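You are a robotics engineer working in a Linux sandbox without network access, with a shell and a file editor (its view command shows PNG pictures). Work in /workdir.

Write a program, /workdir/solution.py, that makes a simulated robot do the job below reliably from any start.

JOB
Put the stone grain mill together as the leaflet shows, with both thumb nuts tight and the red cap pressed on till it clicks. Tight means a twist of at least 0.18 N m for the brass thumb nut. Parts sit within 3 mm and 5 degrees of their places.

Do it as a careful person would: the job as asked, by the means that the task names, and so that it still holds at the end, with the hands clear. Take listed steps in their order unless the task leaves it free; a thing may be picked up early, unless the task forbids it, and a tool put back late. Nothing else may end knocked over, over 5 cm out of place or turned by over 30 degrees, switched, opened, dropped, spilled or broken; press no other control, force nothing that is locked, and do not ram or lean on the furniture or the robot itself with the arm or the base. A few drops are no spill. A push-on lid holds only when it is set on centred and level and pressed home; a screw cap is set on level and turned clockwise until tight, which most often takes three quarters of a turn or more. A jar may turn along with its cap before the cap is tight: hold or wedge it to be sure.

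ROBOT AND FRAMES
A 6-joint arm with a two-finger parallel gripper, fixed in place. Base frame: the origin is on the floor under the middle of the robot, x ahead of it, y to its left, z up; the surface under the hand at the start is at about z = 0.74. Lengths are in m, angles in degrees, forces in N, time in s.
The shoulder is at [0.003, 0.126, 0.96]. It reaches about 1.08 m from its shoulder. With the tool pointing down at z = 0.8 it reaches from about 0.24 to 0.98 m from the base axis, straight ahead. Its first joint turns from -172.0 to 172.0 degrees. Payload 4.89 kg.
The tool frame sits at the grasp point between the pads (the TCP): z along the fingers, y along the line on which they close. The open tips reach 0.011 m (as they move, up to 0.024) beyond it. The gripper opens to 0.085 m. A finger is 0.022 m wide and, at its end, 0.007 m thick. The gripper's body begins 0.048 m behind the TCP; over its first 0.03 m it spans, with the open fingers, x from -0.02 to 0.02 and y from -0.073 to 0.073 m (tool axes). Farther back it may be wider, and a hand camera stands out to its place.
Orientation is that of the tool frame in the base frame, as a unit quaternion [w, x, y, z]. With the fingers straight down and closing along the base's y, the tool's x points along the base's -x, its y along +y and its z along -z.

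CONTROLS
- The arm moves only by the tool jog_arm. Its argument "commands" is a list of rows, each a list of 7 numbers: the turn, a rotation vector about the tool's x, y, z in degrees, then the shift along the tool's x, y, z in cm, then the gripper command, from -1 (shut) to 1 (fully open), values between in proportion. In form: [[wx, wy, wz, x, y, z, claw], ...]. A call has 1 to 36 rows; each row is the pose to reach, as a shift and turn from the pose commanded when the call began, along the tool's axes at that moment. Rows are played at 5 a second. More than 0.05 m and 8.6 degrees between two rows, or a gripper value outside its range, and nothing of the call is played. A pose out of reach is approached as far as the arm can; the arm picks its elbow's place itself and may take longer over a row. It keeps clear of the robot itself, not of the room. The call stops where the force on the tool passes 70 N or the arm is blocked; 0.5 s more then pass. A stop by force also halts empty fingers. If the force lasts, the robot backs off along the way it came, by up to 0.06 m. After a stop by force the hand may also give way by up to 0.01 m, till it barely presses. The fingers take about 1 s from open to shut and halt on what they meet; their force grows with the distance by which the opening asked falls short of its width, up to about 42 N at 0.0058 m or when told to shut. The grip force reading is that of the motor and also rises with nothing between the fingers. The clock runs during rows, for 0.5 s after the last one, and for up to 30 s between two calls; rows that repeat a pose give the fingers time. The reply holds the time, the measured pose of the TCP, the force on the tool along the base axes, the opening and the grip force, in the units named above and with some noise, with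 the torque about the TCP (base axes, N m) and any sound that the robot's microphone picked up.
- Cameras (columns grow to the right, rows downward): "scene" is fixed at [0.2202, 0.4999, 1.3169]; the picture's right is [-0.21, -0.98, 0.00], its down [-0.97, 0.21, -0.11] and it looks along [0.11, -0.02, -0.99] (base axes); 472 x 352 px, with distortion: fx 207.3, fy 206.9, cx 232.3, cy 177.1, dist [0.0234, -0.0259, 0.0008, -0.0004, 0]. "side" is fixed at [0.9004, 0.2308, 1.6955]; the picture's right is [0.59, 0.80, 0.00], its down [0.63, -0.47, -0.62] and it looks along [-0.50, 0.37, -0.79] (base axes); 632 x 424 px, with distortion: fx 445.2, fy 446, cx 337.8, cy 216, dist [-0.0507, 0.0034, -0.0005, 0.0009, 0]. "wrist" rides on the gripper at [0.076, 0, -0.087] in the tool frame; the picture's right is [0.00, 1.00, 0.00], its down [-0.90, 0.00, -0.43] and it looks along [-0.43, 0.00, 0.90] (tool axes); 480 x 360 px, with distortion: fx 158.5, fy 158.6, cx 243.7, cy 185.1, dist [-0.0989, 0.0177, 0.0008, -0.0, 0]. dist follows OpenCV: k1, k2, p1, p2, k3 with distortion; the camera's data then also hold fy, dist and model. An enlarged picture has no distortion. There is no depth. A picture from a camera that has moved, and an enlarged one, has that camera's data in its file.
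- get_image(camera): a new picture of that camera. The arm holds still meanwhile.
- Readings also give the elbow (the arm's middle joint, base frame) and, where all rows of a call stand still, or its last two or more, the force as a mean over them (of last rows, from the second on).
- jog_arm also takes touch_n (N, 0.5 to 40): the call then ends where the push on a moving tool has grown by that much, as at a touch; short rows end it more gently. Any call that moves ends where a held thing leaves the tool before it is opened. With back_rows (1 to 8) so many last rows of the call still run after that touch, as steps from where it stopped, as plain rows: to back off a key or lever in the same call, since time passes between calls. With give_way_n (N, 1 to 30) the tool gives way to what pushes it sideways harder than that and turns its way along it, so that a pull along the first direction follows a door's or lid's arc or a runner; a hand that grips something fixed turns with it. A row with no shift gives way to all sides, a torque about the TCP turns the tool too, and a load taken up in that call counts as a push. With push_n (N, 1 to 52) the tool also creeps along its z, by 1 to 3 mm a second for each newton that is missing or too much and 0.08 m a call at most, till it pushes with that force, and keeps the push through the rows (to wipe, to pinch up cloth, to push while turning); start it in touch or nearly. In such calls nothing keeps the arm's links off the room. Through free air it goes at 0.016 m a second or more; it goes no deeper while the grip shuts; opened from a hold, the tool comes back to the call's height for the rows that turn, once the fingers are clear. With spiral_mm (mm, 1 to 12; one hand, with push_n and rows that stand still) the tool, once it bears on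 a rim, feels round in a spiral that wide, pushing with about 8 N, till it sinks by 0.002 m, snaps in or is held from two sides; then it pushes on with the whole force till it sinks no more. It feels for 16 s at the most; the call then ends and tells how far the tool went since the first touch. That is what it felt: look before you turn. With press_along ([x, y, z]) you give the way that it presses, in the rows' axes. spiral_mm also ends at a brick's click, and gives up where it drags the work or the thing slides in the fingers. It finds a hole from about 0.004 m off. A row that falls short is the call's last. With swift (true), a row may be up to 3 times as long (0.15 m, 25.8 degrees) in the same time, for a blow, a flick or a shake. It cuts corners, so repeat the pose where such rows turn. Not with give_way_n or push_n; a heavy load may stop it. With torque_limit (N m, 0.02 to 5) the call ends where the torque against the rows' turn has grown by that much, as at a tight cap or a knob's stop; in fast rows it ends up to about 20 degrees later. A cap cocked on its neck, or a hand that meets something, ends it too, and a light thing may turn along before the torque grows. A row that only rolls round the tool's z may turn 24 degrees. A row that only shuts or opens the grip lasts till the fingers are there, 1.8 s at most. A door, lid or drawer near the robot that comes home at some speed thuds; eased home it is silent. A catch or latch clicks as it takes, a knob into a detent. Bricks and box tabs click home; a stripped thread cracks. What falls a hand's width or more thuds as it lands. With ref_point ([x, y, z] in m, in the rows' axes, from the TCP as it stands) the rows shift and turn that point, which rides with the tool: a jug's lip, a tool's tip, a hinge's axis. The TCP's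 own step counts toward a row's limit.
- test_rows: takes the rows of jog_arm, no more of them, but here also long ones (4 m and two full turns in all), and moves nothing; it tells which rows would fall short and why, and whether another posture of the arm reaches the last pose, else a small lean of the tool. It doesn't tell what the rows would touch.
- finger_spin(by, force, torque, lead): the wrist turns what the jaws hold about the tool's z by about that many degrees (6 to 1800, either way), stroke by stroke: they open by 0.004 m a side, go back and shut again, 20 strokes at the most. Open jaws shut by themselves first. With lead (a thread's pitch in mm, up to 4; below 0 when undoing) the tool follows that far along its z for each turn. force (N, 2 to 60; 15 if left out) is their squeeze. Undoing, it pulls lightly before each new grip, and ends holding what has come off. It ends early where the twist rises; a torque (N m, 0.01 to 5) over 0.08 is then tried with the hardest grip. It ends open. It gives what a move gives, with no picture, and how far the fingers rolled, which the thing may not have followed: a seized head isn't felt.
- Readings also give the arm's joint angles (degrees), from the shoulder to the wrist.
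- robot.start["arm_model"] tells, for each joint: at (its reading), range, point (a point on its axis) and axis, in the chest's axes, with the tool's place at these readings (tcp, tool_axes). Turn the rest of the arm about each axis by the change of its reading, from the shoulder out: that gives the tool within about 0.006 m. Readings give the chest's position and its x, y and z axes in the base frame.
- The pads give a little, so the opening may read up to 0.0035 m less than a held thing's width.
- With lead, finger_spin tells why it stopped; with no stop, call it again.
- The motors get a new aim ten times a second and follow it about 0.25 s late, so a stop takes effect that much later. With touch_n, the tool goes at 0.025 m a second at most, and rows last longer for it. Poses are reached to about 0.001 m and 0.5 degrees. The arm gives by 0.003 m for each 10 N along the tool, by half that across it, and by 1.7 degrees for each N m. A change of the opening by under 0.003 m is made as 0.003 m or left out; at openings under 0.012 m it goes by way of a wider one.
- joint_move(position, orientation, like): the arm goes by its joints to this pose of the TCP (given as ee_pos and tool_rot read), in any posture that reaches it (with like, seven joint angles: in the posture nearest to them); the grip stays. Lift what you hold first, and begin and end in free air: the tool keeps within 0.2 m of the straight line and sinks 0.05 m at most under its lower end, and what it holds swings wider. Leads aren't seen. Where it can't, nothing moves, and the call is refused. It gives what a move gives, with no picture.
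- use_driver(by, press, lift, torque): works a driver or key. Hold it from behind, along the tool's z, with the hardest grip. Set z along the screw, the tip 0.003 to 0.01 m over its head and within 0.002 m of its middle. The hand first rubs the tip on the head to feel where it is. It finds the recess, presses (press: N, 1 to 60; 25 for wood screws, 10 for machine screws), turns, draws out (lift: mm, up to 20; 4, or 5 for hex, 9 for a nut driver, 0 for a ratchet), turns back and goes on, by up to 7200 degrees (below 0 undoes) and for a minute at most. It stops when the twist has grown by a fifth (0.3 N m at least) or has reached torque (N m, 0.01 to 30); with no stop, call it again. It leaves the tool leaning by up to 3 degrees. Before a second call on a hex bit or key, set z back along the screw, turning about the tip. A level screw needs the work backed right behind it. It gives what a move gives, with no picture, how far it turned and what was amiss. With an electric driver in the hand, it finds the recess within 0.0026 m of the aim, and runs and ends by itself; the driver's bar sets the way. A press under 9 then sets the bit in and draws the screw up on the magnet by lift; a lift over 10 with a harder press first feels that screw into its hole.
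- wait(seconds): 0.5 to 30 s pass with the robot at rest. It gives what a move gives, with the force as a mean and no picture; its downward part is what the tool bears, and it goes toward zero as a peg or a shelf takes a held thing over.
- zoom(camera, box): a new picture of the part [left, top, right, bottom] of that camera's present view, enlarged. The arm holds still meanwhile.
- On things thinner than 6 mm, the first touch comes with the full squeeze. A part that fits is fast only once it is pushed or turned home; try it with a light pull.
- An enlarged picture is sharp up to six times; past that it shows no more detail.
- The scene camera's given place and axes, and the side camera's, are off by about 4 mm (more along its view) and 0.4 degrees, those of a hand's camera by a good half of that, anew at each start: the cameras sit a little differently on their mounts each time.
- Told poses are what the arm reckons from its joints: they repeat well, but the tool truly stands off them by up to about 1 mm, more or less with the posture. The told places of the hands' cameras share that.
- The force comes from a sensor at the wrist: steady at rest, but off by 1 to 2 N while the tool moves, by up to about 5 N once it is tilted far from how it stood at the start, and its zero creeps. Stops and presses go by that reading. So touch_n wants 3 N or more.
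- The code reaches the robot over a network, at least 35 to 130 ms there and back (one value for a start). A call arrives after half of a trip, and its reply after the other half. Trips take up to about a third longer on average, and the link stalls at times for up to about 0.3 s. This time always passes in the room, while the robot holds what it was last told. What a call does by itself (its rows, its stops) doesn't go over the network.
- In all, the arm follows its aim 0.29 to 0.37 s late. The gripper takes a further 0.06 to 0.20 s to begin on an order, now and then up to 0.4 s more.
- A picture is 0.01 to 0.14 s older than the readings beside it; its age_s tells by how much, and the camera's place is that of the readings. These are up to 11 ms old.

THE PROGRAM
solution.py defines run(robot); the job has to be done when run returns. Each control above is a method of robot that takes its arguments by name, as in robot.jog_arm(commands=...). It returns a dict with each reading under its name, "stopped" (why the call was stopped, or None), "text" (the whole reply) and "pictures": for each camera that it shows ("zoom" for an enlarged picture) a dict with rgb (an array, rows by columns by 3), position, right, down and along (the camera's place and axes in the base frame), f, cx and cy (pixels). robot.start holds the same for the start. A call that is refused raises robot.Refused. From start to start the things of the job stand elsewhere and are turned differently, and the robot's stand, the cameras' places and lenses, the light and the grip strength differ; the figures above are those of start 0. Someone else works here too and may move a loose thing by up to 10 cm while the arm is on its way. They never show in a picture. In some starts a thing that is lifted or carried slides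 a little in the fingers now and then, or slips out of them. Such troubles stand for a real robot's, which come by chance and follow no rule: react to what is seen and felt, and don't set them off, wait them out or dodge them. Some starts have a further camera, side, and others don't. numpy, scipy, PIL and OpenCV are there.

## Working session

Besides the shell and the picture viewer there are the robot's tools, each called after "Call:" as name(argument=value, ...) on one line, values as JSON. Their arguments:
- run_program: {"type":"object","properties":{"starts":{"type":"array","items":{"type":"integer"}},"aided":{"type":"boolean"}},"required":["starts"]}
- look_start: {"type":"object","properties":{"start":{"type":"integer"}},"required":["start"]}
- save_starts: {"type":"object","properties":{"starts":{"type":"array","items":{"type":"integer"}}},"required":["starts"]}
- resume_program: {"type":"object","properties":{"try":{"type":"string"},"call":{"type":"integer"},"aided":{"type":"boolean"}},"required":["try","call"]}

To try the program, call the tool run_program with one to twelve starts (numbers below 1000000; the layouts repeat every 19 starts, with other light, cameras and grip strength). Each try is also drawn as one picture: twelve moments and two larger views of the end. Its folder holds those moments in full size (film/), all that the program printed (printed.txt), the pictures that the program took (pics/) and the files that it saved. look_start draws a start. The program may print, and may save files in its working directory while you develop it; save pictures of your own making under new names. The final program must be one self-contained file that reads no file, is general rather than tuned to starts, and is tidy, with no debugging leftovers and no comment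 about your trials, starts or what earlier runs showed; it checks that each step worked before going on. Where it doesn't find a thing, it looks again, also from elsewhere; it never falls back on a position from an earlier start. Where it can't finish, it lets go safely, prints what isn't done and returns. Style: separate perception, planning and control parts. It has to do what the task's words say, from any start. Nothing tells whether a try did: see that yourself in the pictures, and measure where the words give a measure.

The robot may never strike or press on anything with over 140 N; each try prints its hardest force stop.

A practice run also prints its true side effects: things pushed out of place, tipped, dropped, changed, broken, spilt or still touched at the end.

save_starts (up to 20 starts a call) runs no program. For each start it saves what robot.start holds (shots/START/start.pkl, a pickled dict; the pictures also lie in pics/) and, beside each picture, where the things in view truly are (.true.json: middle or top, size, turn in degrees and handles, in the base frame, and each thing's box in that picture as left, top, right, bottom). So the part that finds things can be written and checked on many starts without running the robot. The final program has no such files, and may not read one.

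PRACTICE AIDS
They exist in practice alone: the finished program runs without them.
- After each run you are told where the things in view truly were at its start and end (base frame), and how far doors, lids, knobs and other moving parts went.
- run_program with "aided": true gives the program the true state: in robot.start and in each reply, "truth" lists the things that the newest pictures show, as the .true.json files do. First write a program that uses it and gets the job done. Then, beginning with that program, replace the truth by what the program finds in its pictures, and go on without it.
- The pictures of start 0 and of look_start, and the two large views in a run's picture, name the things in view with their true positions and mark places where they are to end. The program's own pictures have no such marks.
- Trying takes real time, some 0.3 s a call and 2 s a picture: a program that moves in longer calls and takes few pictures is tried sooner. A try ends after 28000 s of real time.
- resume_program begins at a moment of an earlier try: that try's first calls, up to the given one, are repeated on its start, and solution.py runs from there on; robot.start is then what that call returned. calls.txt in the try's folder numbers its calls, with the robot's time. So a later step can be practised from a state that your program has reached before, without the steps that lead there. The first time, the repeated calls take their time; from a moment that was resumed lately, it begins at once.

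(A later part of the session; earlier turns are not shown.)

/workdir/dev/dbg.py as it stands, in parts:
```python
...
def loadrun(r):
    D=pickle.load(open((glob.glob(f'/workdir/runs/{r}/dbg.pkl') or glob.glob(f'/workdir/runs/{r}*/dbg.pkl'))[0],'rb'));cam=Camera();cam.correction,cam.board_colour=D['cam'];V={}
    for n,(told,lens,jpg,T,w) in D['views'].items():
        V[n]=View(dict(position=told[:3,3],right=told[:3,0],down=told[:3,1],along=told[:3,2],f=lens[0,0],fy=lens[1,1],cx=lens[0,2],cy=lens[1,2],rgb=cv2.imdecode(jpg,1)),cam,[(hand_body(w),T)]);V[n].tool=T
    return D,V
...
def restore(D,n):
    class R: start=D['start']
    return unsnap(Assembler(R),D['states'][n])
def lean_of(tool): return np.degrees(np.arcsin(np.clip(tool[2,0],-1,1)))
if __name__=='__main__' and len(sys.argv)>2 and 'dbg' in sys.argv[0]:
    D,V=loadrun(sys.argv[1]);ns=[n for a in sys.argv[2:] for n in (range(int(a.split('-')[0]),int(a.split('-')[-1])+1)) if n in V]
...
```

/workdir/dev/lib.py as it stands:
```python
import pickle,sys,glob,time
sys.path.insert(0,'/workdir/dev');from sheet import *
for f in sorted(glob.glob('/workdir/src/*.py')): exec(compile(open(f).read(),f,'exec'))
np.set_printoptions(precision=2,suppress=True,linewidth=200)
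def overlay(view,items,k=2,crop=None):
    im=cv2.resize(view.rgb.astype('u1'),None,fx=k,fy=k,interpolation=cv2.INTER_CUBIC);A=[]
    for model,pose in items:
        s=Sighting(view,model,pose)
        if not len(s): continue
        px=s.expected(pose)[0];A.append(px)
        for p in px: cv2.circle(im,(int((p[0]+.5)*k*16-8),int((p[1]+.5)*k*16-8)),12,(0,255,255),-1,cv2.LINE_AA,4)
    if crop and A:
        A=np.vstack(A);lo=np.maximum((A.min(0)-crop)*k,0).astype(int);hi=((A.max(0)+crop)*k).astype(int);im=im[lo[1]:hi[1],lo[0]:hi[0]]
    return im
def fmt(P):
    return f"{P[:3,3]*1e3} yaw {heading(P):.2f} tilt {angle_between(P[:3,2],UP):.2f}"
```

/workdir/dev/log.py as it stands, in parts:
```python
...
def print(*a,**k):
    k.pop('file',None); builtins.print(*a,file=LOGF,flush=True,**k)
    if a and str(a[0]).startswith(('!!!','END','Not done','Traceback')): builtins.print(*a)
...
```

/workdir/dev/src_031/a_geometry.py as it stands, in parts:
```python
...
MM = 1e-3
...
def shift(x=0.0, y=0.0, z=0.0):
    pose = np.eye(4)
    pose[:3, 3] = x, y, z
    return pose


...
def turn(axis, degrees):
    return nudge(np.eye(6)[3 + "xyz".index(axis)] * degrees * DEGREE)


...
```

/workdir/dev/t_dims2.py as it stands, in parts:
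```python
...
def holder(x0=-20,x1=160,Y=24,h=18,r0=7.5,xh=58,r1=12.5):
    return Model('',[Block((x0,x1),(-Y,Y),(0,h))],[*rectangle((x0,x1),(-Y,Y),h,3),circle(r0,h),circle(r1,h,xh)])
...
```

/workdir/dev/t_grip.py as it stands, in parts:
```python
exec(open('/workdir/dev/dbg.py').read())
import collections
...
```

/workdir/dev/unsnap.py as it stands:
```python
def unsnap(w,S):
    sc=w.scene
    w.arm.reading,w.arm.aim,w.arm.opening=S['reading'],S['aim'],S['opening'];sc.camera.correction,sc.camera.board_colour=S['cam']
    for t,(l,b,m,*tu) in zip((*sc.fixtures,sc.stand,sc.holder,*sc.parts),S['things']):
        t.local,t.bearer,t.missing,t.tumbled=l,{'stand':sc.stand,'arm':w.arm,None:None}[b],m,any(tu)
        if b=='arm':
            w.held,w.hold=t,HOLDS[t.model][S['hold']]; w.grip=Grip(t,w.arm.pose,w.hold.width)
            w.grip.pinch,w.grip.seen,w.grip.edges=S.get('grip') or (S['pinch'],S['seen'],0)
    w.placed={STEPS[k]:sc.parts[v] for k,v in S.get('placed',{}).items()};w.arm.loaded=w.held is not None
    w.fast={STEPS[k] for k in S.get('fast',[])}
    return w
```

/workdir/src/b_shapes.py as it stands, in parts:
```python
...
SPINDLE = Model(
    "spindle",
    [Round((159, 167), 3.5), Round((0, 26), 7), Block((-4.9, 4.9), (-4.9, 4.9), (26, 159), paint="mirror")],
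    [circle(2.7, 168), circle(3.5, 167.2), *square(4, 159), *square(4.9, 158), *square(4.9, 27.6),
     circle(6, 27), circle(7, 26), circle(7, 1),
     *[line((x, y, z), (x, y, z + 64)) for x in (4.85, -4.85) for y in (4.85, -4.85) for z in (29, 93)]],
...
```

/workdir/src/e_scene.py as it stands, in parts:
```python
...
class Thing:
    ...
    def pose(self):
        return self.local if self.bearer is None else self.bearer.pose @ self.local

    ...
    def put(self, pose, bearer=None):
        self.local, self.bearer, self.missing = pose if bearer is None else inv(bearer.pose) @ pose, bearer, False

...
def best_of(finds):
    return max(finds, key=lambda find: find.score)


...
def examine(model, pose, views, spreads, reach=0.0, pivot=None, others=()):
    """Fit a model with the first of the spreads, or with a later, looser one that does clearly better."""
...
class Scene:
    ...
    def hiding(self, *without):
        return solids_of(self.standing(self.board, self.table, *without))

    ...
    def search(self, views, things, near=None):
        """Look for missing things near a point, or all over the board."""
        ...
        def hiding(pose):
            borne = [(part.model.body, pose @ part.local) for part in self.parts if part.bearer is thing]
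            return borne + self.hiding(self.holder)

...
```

```bash
cd /workdir; awk '/do \[.hopper/,/do \[.bridge/' runs/034_start130/log.txt | cut -c1-230 | head -70
```

```text
do ['hopper'] #313 t=635
    see stand #319 e0.72 p0.62 s0.58 d[-0.46  0.02 -0.22 -0.1  -0.02  0.02]
    see casing #319 e0.85 p0.48 s0.54 d[-1.16 -1.07  0.28 -0.1   0.07 -0.  ]
pick ['hopper'] #319 t=645
    see hopper #323 e0.76 p0.89 s0.68 d[-0.38 -0.45 -0.06  0.95 -0.48  1.29]
    see hopper #330 e0.77 p0.86 s0.37 d[-5.28  1.   -2.07 -0.01  1.69 -0.88]
    in hand  d [-0.04 -0.16  0.06  0.43 -0.28  0.03] true-believed [-4.72 -1.37  1.9 ] tilt 0/0.5
  held hopper hold 0 w 2.7 lean 40 F [-0.78  1.57 -2.42]
place ['hopper'] #331 t=669
    review stand e0.35 p0.41 s0.26
    see hopper #334 e0.76 p0.84 s0.39 d[-5.38  1.76 -1.23  0.55  0.71 -1.08]
    see hopper #334 e0.72 p0.87 s0.41 d[-0.09 -0.08 -1.37  1.82 -0.65 -0.15]
    in hand SLID d [ 0.14  0.92 -0.25  1.67  1.02 -0.18] true-believed [-5.08 -2.14  0.92] tilt 1/2.1
  trim err [-0.63 -0.3  -0.47] [-0.41  0.04 -0.26]
    #340 jog_ar [5] touch at[  0.62  -2.07 121.23] F=[-0.4  1.2  0.2] T=[-0.22  0.04  0.05] w=2.7 
    see hopper #341 e0.77 p0.75 s0.38 d[-6.04  1.09 -1.3   0.5   2.62 -1.04]
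    see hopper #341 e0.77 p0.75 s0.38 d[ 0.06  0.21 -0.    0.21  0.82  0.25]
    in hand  d [-0.16 -0.1   0.03 -0.12  0.59  0.2 ] true-believed [-5.95 -2.63  1.96] tilt 2/0.9
    #343 jog_ar [5] touch at[  0.01  -1.77 120.87] F=[-0.9  0.8  0. ] T=[-0.19  0.07  0.04] w=2.7 
    #345 jog_ar [5] touch at[  0.61  -1.37 120.87] F=[-1.1  1.6  0.4] T=[-0.24  0.    0.02] w=2.7 
    #347 jog_ar [5] touch at[  0.61  -2.57 120.77] F=[-0.6  2.4  0.2] T=[-0.19 -0.02  0.04] w=2.7 
    #349 jog_ar [5] touch at[  1.23  -2.28 120.36] F=[-1.1  1.6 -2.4] T=[-0.25 -0.02  0.01] w=2.7 
    #351 jog_ar [5] touch at[ -0.91  -1.47 121.49] F=[-0.7  1.9  0.1] T=[-0.21  0.    0.04] w=2.7 
    #353 jog_ar [5] touch at[  0.56  -2.65 121.17] F=[-0.9  2.1  0.4] T=[-0.28 -0.02  0.04] w=2.7 
    #355 jog_ar [5] touch at[  0.66  -1.45 120.67] F=[-1.   1.9  0.2] T=[-0.24  0.    0.04] w=2.7 
    #357 jog_ar [5] touch at[  1.95  -1.13 120.68] F=[-0.7  1.8 -2. ] T=[-0.29  0.02  0.05] w=2.7 
    #359 jog_ar [5] touch at[ -1.62  -3.27 120.99] F=[-0.8  2.4 -0.1] T=[-0.23  0.01  0.04] w=2.7 
    #361 jog_ar [5] touch at[ -0.74  -0.35 120.83] F=[-0.3  2.2  0.1] T=[-0.3   0.04  0.1 ] w=2.7 
    #363 jog_ar [5] touch at[  1.34  -3.17 120.84] F=[-1.1  1.5 -0.5] T=[-0.24  0.01  0.03] w=2.7 
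    #365 jog_ar [5] touch at[  1.94  -0.87 120.44] F=[-0.8  1.8 -0.3] T=[-0.16  0.06  0.06] w=2.7 
    #367 jog_ar [5] touch at[ -1.76  -2.27 121.34] F=[-0.6  1.9  0.5] T=[-0.29  0.01  0.05] w=2.7 
    #369 jog_ar [5] touch at[ -0.36  -4.27 121.24] F=[-1.   1.5  0.2] T=[-0.18 -0.02 -0.01] w=2.7 
    #371 jog_ar [5] touch at[ -0.36  -0.87 120.74] F=[-0.6  1.6  0.3] T=[-0.18  0.    0.02] w=2.7 
    #373 jog_ar [5] touch at[  0.22  -2.44 121.17] F=[-0.7  2.1  0.5] T=[-0.23 -0.02  0.03] w=2.7 
    #375 jog_ar [5] touch at[  0.09  -1.17 120.39] F=[-1.2  1.8  0.2] T=[-0.24 -0.05  0.  ] w=2.7 
    #377 jog_ar [5] touch at[  2.06  -2.44 120.97] F=[-1.2  2.1  0.9] T=[-0.3  -0.05  0.02] w=2.7 
    #379 jog_ar [5] touch at[  1.17   0.05 120.24] F=[-0.5  1.7  0.3] T=[-0.24  0.05  0.08] w=2.7 
    #381 jog_ar [5] touch at[  1.87  -1.95 120.53] F=[-0.9  1.2  0.4] T=[-0.23  0.    0.02] w=2.7 
  LOWER hopper gap 6.5 in stand [  1.87  -1.95 120.53] yaw 120.1 tilt 0.9 F [-0.9  1.2  0.4]
inspect ['hopper'] #383 t=759
    see stand #388 e0.64 p0.70 s0.69 d[-0.01  0.51 -0.07 -0.03 -0.06  0.06]
    see hopper #388 e0.45 p0.76 s0.69 d[-2.57 -0.15  1.45  0.81  0.54 -0.25]
    improved hopper e0.50 p0.80 s0.69 d[-0.49 -0.75 -7.67 -1.34  0.23  0.61]
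    see stand #395 e0.67 p0.61 s0.69 d[-0.12  0.15 -0.29 -0.04 -0.14  0.01]
    see hopper #395 e0.45 p0.77 s0.68 d[-2.69 -0.25 -0.73  0.01 -1.51 -0.4 ]
  INSPECT hopper [ 1.22 -1.61 -0.72  1.3   0.77 -0.3 ]
  TRUE copper hopper [  3.  -7. 144.] foot 108 yaw -7.0 tilt 9 | stand [0.38, 0.62, 0.851] 0.0
do ['sleeve'] #395 t=776
    see stand #401 e0.74 p0.54 s0.53 d[-0.03 -0.05  0.87 -0.11  0.03 -0.05]
pick ['sleeve'] #401 t=787
    see sleeve #406 e0.74 p0.68 s1.29 d[-0.22  0.74  0.12 -0.13  0.04  1.6 ]
    review stand e0.66 p0.73 s0.45
    see sleeve #415 e0.58 p0.59 s1.29 d[ 2.07  0.13 -1.6  -0.47 -1.04 -0.08]
    in hand  d [-0.29  0.26 -0.02  0.47  0.24  0.09] true-believed [-0.68 -0.24  1.09] tilt 0/0.4
  held sleeve hold 0 w 17.7 lean -0 F [ 0.29  0.17 -0.85]
place ['sleeve'] #416 t=815
    review stand e0.61 p0.65 s0.56
    see sleeve #419 e0.59 p0.52 s1.29 d[ 0.73  0.18 -0.88  0.57  0.15  0.18]
    see sleeve #419 e0.56 p0.54 s1.29 d[-0.15  0.18 -0.05  0.57  0.49  0.03]
    in hand  d [-0.04  0.02  0.09 -0.15  0.03  0.  ] true-believed [-0.94 -0.44  1.4 ] tilt 0/0.2
  trim err [-0.26  0.4  -0.27] [0.21 0.18 0.14]
  LOWER sleeve gap -0.5 in stand [ 67.83   0.22 121.53] yaw 179.9 tilt 0.3 F [-0.02 -0.42  3.84]
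inspect ['sleeve'] #427 t=840
    see stand #432 e0.73 p0.62 s0.39 d[-0.46  0.32  0.47 -0.07  0.11  0.03]
    see sleeve #432 e0.71 p0.68 s1.15 d[-0.22  0.15 -0.14  0.02 -0.04 -0.06]
  INSPECT sleeve [ 0.2  -0.16 -0.14 -0.02  0.04 -0.19]
  TRUE black sleeve [ 68.   0. 147.] foot 122 yaw 99.0 tilt 0 | stand [0.38, 0.62, 0.851] 0.0
do ['sleeve'] #432 t=844
    see stand #438 e0.62 p0.49 s0.52 d[ 0.43  0.18  0.16 -0.05 -0.05 -0.06]
pick ['sleeve'] #438 t=852
```

```bash
cd /workdir; sed -n '1,12p' runs/034_start133/log.txt | cut -c1-230; cat > /tmp/t7.py <<'EOF'
exec(open('/workdir/dev/dbg.py').read().split("if __name__")[0])
import re
part=int(sys.argv[1])
fs_=sorted(glob.glob('/workdir/runs/02[3678]_*/dbg.pkl')+glob.glob('/workdir/runs/03[14]_*/dbg.pkl'),key=lambda f:int(re.search(r'start(\d+)',f)[1])%19)
for f in fs_[part::2]:
    r=f.split('/')[3]
    D,V=loadrun(r); n=min(k for k in D['states'] if k!='end'); w=restore(D,n); sc=w.scene
    ns=[k for k in sorted(V) if k<n]
    views=[V[k] for k in ns[-12:-5]]
    out=[]
    t=sc.parts[3]
    if t.local is None: t.put(sc.holder.pose@shift(z=4*MM))
    for t in [sc.holder,*sc.parts]:
        if t.local is None: continue
        oth=sc.hiding(t,sc.holder)
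        P=[t.pose@turn('z',y) for y in (0,22,45,67)] if t.model is SPINDLE else [t.pose]
        g=best_of([examine(t.model,p,views,sc.RESTING,4*MM,others=oth) for p in P])
        out.append('%2.0f/%2.0f'%(g.edges*100,g.paint*100))
    print('%2d'%(int(re.search(r'start(\d+)',r)[1])%19),r[-8:].rjust(8),*out,flush=True)
EOF
export OMP_NUM_THREADS=1 OPENBLAS_NUM_THREADS=1; python3 /tmp/t7.py 0 > /tmp/o0 2>&1 & python3 /tmp/t7.py 1 > /tmp/o1 2>&1; wait; echo "            holdr drawr bush  bed   spind ring  runnr casng hoppr sleev sleev bridg nut   nut   crank cap"; cat /tmp/o0 /tmp/o1 | sort -n
```

```text
survey [] #0 t=0
  SHORT 8 34 [ 0.17 -0.31  4.25  0.18  0.31  0.02] t: 25.0 | ee_pos: [0.3424, 0.5047, 1.106] | tool_rot: [-0.07, -0.491, 0.867, -0.041] | ft_force: [0.2, -0.1, -0.2] | ft_torque: [0.03, 0.02, 0.0] | grip_width: 0.0851 | grip_force
  SHORT 9 17 [ 0.52 -0.04  4.48 -0.    0.41 -0.07] t: 29.2 | ee_pos: [0.0293, 0.5068, 1.0471] | tool_rot: [0.058, 0.706, -0.704, 0.058] | ft_force: [-0.1, -0.2, 0.0] | mean force: [-0.54, -0.52, -0.19] | ft_torque: [0.03, -0.03, 0
  cam [-0.93 -0.98 -0.18 -0.12  0.15  0.14] stand [369.18 494.33 753.23] yaw 177.2 tilt 0.0 missing ['spindle']
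do ['flour catcher'] #32 t=74
find_missing ['spindle'] #32
   spindle found [500.47 710.17  -2.32] yaw -83.0 tilt 91.2 cpu 77 [([-0.008, 0.62, 0.84], 0)]
shift_stand [] #60 t=151
pick ['sleeve'] #60 t=151
    see sleeve #64 e0.74 p0.48 s1.29 d[-0.26 -0.02 -0.31 -0.08  0.07 -3.27]
    review stand e0.68 p0.80 s0.70
    see sleeve #73 e0.54 p0.27 s1.08 d[ 1.83  0.23 -1.66  0.06 -0.17 -0.  ]
            holdr drawr bush  bed   spind ring  runnr casng hoppr sleev sleev bridg nut   nut   crank cap
 0 _start38 66/75 66/66 74/68 71/83 50/97 77/73 65/76 67/65 78/85 81/63 79/57 74/69 72/77 73/71 66/54 78/51
 0 _start57 70/72 69/69 77/66 72/78 48/94 82/72 69/68 71/56 78/84 82/55 80/55 75/68 75/80 71/75 70/50 78/52
 0 _start95 69/76 67/70 75/71 71/84 46/96 81/76 68/76 70/61 78/89 84/64 81/59 75/71 74/81 72/76 71/55 76/52
 0 start114 68/67 67/64 78/65 70/78 49/94 78/73 66/67 70/57 80/80 82/52 80/44 75/73 71/82 72/74 68/48 77/54
 0 start133 66/74 63/71 72/67 69/79 47/94 76/71 64/73 66/61 77/81 82/57 80/49 74/75 67/75 66/82 66/50 73/51
 1 _start77 67/75 71/76 80/67 70/77 53/96 76/67 65/69 73/58 81/76 82/54 83/48 79/71 75/80 72/78 71/47 83/52
 1 start115 66/75 71/70 79/64 70/80 52/96 79/65 64/71 73/60 80/89 80/66 81/62 78/60 76/77 80/74 70/50 83/55
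 1 start134 70/77 71/74 77/66 71/80 53/96 78/66 67/73 70/58 81/85 80/69 81/54 78/57 74/72 76/72 69/51 80/57
 2 _start40 71/75 67/71 73/65 65/75 53/94 75/81 63/75 67/65 75/85 78/63 76/59 72/66 63/66 69/58 64/56 74/54
 2 _start78 71/69 67/69 72/69 64/81 49/94 79/88 66/82 71/60 74/87 79/61 75/61 72/63 70/72 72/64 66/57 77/58
 2 _start97 71/74 68/75 75/69 68/76 51/96 77/75 65/76 70/66 78/87 75/61 79/56 76/66 76/69 75/67 68/52 79/55
 2 start116 73/78 68/62 71/70 71/75 50/97 81/66 64/76 71/66 78/84 81/69 78/70 77/59 75/73 72/66 67/59 80/58
 2 start135 72/75 69/74 78/67 69/70 50/95 79/70 67/70 71/63 79/85 79/58 82/53 75/71 69/64 75/65 68/51 79/59
 3 _start41 65/77 69/70 70/76 68/85 46/96 77/85 65/78 71/64 77/89 79/62 78/63 74/62 74/74 72/71 66/53 73/58
 3 _start79 68/77 74/66 74/79 69/80 51/96 83/73 68/71 73/62 81/88 83/67 82/72 77/57 73/80 70/75 69/51 77/64
 3 _start98 63/77 67/75 69/74 69/84 47/96 71/77 61/77 67/63 80/82 79/55 79/58 74/68 73/74 73/74 65/47 74/53
 3 start117 68/79 71/73 74/76 72/79 46/96 80/70 66/71 72/63 81/84 83/61 81/65 78/61 74/80 74/76 67/49 77/58
 3 start136 63/76 69/72 68/75 68/80 47/96 77/70 66/73 68/67 77/81 82/61 78/60 76/61 68/79 69/74 67/49 73/57
 4 _start42 73/76 69/65 73/69 71/74 55/91 81/55 66/67 69/59 78/83 81/49 79/55 76/73 70/75 72/75 68/60 65/55
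 4 _start61 74/76 70/66 74/73 72/75 54/95 84/57 68/68 73/60 79/89 80/64 82/58 78/69 72/75 71/78 68/67 69/60
 4 start118 70/79 68/63 75/74 69/78 54/95 73/57 64/74 69/66 79/91 81/59 80/63 77/64 71/75 70/80 67/65 68/60
 4 start137 73/77 71/68 79/70 72/77 55/95 76/64 67/72 73/59 82/81 82/59 82/54 79/70 73/77 74/78 69/64 71/54
 5 _start43 72/75 65/66 72/68 69/79 50/96 81/69 68/74 69/62 78/84 77/66 75/66 75/57 71/73 66/75 69/76 69/59
 5 _start62 75/74 68/64 77/67 72/76 50/96 82/66 70/71 71/61 79/86 80/71 78/70 78/58 76/64 72/76 73/76 71/64
 5 start100 71/69 65/75 71/73 71/85 51/96 73/83 64/81 70/60 80/86 75/59 76/57 76/71 75/69 69/75 71/65 67/56
 5 start119 70/74 64/70 73/68 70/82 47/97 81/76 68/77 67/65 77/87 79/67 76/65 77/57 70/77 68/78 68/76 70/59
 6 _start82 69/76 69/65 74/70 71/81 57/94 75/58 65/74 69/61 79/89 79/58 78/50 74/71 73/77 74/69 71/57 81/54
 6 start120 72/73 67/61 71/69 71/76 50/95 82/53 68/70 66/59 79/90 80/64 78/60 76/68 73/76 73/72 74/62 80/58
 7 _start83 67/74 70/73 75/71 66/75 54/94 75/66 65/70 69/61 80/83 83/50 81/48 79/68 75/77 72/80 70/51 81/53
 7 start121 67/77 68/68 71/71 61/79 46/95 79/71 64/71 65/65 75/87 80/57 77/55 76/61 71/78 67/77 65/53 75/52
 8 _start84 75/73 69/66 75/71 72/82 51/96 81/74 67/71 69/59 76/86 77/60 74/63 76/59 71/72 71/70 66/77 76/55
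 8 start122 74/65 68/70 75/67 71/79 51/95 79/81 68/74 71/59 76/87 77/49 73/52 76/66 72/66 70/63 65/70 75/53
 9 _start47 65/80 67/72 68/64 70/82 52/95 74/67 63/70 69/66 79/89 78/65 77/62 79/65 69/78 74/77 66/48 76/53
 9 _start66 66/79 66/74 69/63 68/84 51/96 74/72 60/71 71/66 78/89 78/63 78/57 77/63 68/77 72/78 66/48 77/50
 9 start123 61/79 63/71 66/71 65/81 44/93 70/71 57/74 67/66 74/89 75/58 74/56 76/64 70/77 71/75 62/46 73/48
10 _start48 66/83 70/72 75/72 70/80 48/96 75/51 65/71 71/67 81/86 80/55 76/45 75/67 78/66 68/76 64/51 80/56
10 _start67 70/76 72/64 77/68 72/75 51/95 77/50 68/68 72/67 78/93 83/58 76/56 76/66 76/78 68/80 67/51 79/59
10 start124 62/81 64/72 68/66 64/77 42/95 59/40 56/70 67/63 73/73 78/46 71/35 70/68 72/65 61/74 60/46 75/50
11 _start68 72/78 70/69 72/73 73/81 46/96 74/70 64/78 65/63 77/89 81/69 78/59 74/61 73/75 75/67 65/73 74/58
11 start125 69/76 71/69 76/75 72/73 48/96 82/70 66/75 69/60 78/87 77/51 80/56 77/59 74/80 75/66 68/72 78/59
12 _start88 71/75 69/67 76/71 70/64 52/93 72/59 63/62 73/57 81/73 83/50 82/44 80/68 76/80 74/78 70/56 80/50
12 start126 71/84 65/71 69/72 69/83 48/95 78/83 63/80 67/65 75/89 76/57 77/56 73/60 67/73 66/75 67/69 72/49
13 _start70 76/73 71/64 76/74 72/67 46/96 84/65 69/65 72/63 76/84 85/63 82/65 79/64 74/67 73/62 57/69 77/57
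13 _start89 72/73 72/73 72/67 51/96 77/72 64/75 69/64 78/86 81/57 80/58 78/64 78/57 74/61 57/61 80/55
13 start127 76/75 72/72 77/70 50/95 84/66 67/69 70/65 80/87 83/57 81/59 80/74 78/70 77/51 60/59 81/58
14 _start90 64/79 66/66 71/70 69/81 51/97 80/76 66/73 67/63 74/90 80/64 81/61 73/62 67/68 62/63 63/56 74/59
14 start128 68/75 70/70 73/68 71/78 51/96 78/68 66/66 69/62 80/86 81/55 83/51 76/70 72/70 71/63 64/49 78/56
15 _start91 70/76 72/73 78/71 69/81 54/96 74/70 63/74 69/66 81/81 83/56 83/55 79/59 68/78 72/71 66/52 77/57
15 start110 74/71 72/68 73/68 71/83 52/96 82/80 67/77 73/59 79/87 81/62 78/69 78/58 65/74 67/64 65/56 73/59
15 start129 72/72 72/75 73/71 70/82 54/95 81/86 67/79 72/63 78/87 81/57 79/66 80/58 68/75 69/68 67/59 75/56
16 _start92 65/73 66/69 71/68 70/81 51/97 74/86 62/80 68/63 77/85 78/61 78/61 73/58 71/78 70/74 64/54 74/52
16 start111 69/72 69/74 77/69 71/79 53/97 74/79 68/75 74/59 81/83 83/55 82/57 78/70 76/79 73/77 69/51 78/54
16 start130 66/75 66/68 73/69 69/83 57/96 77/76 66/78 70/64 79/87 83/64 81/62 77/56 75/75 75/80 70/54 76/58
17 start131 70/75 73/71 77/65 71/77 41/90 78/78 67/74 71/59 76/83 81/63 83/64 78/70 73/77 74/62 72/45 75/54
18 _start56 72/66 68/71 79/65 66/77 53/93 75/77 66/70 72/57 80/73 80/51 74/42 76/67 67/77 68/76 66/53 73/55
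18 _start75 75/76 71/73 79/71 70/81 50/96 81/71 68/73 71/65 82/87 76/64 80/71 77/61 68/79 68/80 68/72 75/61
18 _start94 77/80 71/73 79/70 73/80 52/98 79/72 67/78 73/66 81/90 79/69 77/78 75/62 77/76 70/75 69/72 74/63
18 start132 71/71 66/74 76/69 68/83 51/95 78/78 64/75 71/58 77/88 76/76 72/62 74/56 65/75 63/75 64/65 71/57
```

```bash
cd /workdir; grep -h "  cam " runs/02[3-8]*/log.txt runs/03[14]*/log.txt | sed 's/.*missing//' | sort | uniq -c; cat > /tmp/t8.py <<'EOF'
import glob,re,collections,numpy as np
S=collections.defaultdict(list)
for f in sorted(glob.glob('/workdir/runs/02[678]_*/log.txt')+glob.glob('/workdir/runs/03[14]_*/log.txt')):
    L=open(f).read().split('\n'); r=f.split('/')[3]
    for i,l in enumerate(L):
        m=re.match(r"(pick|inspect) \['([^']*)'",l)
        if m:
            nm=m[2]; j=i+1; best=None; ok=True; pic=None
            while j<len(L) and not re.match(r"(do|place|set_down|pick|inspect|spin|press|push|END)",L[j]):
                s=re.match(r"    (see|improved) (.*?) (?:#(\d+) )?e([\d.]+|nan) p([\d.]+) s([\d.]+)",L[j])
                if s and s[2]==nm:
                    if m[1]=='inspect' or pic is None or s[3] in (pic,None): 
                        pic=pic or s[3]
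                        if m[1]=='pick' and best and s[3] is None and best[3]: pass
                        else: best=[float(s[4]),float(s[5]),float(s[6]),False]
                    elif best: best[3]=True
                if 'SETBACK' in L[j] and ("isn't where" in L[j] or "isn't seen" in L[j]): ok=False
                j+=1
            if best: S[m[1],nm,ok].append((best[0],best[1],best[2],r))
for k in sorted(S):
    v=sorted(S[k],key=lambda x:np.nan_to_num(x[0]))
    if k[2]: print(k,len(v),'low e',[(x[0],x[3][-3:]) for x in v[:4]],'med',v[len(v)//2][0],'min p',min(x[1] for x in v),'min s',min(x[2] for x in v))
    else: print('   ',k,len(v),[(x[0],x[3][-3:]) for x in v[::-1][:8]])
EOF
python3 /tmp/t8.py
```

```text
      2  ['bed stone']
      1  ['spindle']
     55  []
('inspect', 'bed stone', True) 49 low e [(0.64, '121'), (0.67, 't68'), (0.67, 't95'), (0.67, 't98')] med 0.73 min p 0.35 min s 0.75
    ('inspect', 'bridge bar', False) 2 [(0.8, '115'), (0.73, '122')]
('inspect', 'bridge bar', True) 40 low e [(0.69, 't95'), (0.69, 't98'), (0.69, '123'), (0.71, 't82')] med 0.76 min p 0.37 min s 0.59
    ('inspect', 'bronze bush', False) 2 [(0.34, '124'), (0.31, '120')]
('inspect', 'bronze bush', True) 49 low e [(0.61, '121'), (0.62, 't62'), (0.62, 't66'), (0.62, '129')] med 0.67 min p 0.3 min s 0.77
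('inspect', 'casing', True) 45 low e [(0.76, 't90'), (0.76, '125'), (0.77, 't78'), (0.77, 't98')] med 0.8 min p 0.34 min s 0.68
    ('inspect', 'crank', False) 2 [(0.66, 't66'), (0.26, '124')]
('inspect', 'crank', True) 35 low e [(0.63, 't83'), (0.63, '126'), (0.64, 't57'), (0.64, 't66')] med 0.69 min p 0.51 min s 0.79
    ('inspect', 'flour catcher', False) 3 [(0.65, 't67'), (0.64, 't67'), (0.62, 't67')]
('inspect', 'flour catcher', True) 100 low e [(0.49, '116'), (0.5, '110'), (0.5, '123'), (0.54, 't75')] med 0.6 min p 0.16 min s 0.13
('inspect', 'hopper', True) 44 low e [(0.45, '130'), (0.74, '126'), (0.77, 't78'), (0.77, 't98')] med 0.8 min p 0.59 min s 0.67
('inspect', 'red cap', True) 35 low e [(0.65, 't57'), (0.67, 't68'), (0.67, 't83'), (0.67, 't90')] med 0.7 min p 0.45 min s 0.94
('inspect', 'runner stone', True) 45 low e [(0.67, '124'), (0.7, 't84'), (0.71, 't90'), (0.71, '122')] med 0.75 min p 0.44 min s 0.71
('inspect', 'sleeve', True) 86 low e [(0.62, 't98'), (0.62, '132'), (0.65, 't82'), (0.65, 't94')] med 0.71 min p 0.27 min s 1.11
('inspect', 'spindle', True) 47 low e [(0.52, '124'), (0.53, '126'), (0.54, 't78'), (0.54, 't90')] med 0.61 min p 0.87 min s 0.75
    ('inspect', 'thumb nut', False) 8 [(0.78, '123'), (0.76, '123'), (0.75, '123'), (0.73, '123'), (0.72, '128'), (0.67, '123'), (0.42, '123'), (0.32, '117')]
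('inspect', 'thumb nut', True) 315 low e [(0.61, '126'), (0.62, 't62'), (0.62, 't68'), (0.62, 't83')] med 0.7 min p 0.41 min s 0.75
    ('inspect', 'white ring', False) 1 [(0.85, 't61')]
('inspect', 'white ring', True) 46 low e [(0.76, '126'), (0.77, 't89'), (0.78, '130'), (0.79, '121')] med 0.81 min p 0.25 min s 0.73
    ('pick', 'bed stone', False) 1 [(0.4, '118')]
('pick', 'bed stone', True) 56 low e [(0.6, '124'), (0.62, '123'), (0.62, '124'), (0.62, '126')] med 0.67 min p 0.46 min s 0.77
('pick', 'bridge bar', True) 47 low e [(0.68, '132'), (0.7, 't92'), (0.7, '110'), (0.7, 't98')] med 0.73 min p 0.48 min s 0.66
    ('pick', 'bronze bush', False) 5 [(0.31, '120'), (0.23, '120'), (0.23, '120'), (0.21, '120'), (0.19, '120')]
('pick', 'bronze bush', True) 61 low e [(0.22, '124'), (0.34, '128'), (0.35, '124'), (0.37, '122')] med 0.71 min p 0.32 min s 0.78
    ('pick', 'casing', False) 1 [(0.48, 't95')]
('pick', 'casing', True) 52 low e [(0.61, '110'), (0.62, 't95'), (0.62, 't98'), (0.63, 't97')] med 0.7 min p 0.35 min s 0.51
    ('pick', 'crank', False) 1 [(0.27, 't75')]
('pick', 'crank', True) 60 low e [(0.59, 't79'), (0.59, '136'), (0.61, 't98'), (0.61, '132')] med 0.71 min p 0.35 min s 0.83
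    ('pick', 'flour catcher', False) 5 [(0.42, '134'), (0.42, '117'), (0.41, 't77'), (0.35, 't70'), (0.32, '120')]
('pick', 'flour catcher', True) 61 low e [(0.59, '114'), (0.59, '123'), (0.6, 't78'), (0.61, 't92')] med 0.67 min p 0.37 min s 0.74
('pick', 'hopper', True) 48 low e [(0.69, '123'), (0.69, '126'), (0.69, '132'), (0.7, 't57')] med 0.75 min p 0.65 min s 0.63
('pick', 'red cap', True) 36 low e [(0.58, 't57'), (0.61, 't95'), (0.62, 't92'), (0.62, '123')] med 0.66 min p 0.27 min s 0.93
    ('pick', 'runner stone', False) 2 [(0.1, 't62'), (0.05, 't90')]
('pick', 'runner stone', True) 49 low e [(0.64, '126'), (0.65, 't78'), (0.65, '123'), (0.66, '121')] med 0.71 min p 0.39 min s 0.87
    ('pick', 'sleeve', False) 11 [(0.33, '131'), (0.24, '114'), (0.23, '131'), (0.21, '114'), (0.2, '131'), (0.2, '114'), (0.19, '114'), (0.18, '114')]
('pick', 'sleeve', True) 105 low e [(0.55, '131'), (0.58, '123'), (0.59, '110'), (0.62, '110')] med 0.72 min p 0.32 min s 0.67
    ('pick', 'spindle', False) 1 [(0.35, '133')]
('pick', 'spindle', True) 49 low e [(0.5, '124'), (0.52, '121'), (0.52, '126'), (0.53, 't78')] med 0.57 min p 0.9 min s 0.61
    ('pick', 'thumb nut', False) 3 [(0.22, '117'), (0.14, '116'), (0.1, '116')]
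('pick', 'thumb nut', True) 96 low e [(0.2, '128'), (0.23, '123'), (0.28, '123'), (0.32, '128')] med 0.64 min p 0.35 min s 0.74
    ('pick', 'white ring', False) 2 [(0.4, 't57'), (0.39, 't67')]
('pick', 'white ring', True) 54 low e [(0.62, '124'), (0.64, 't88'), (0.65, '100'), (0.65, 't98')] med 0.68 min p 0.21 min s 0.91
```

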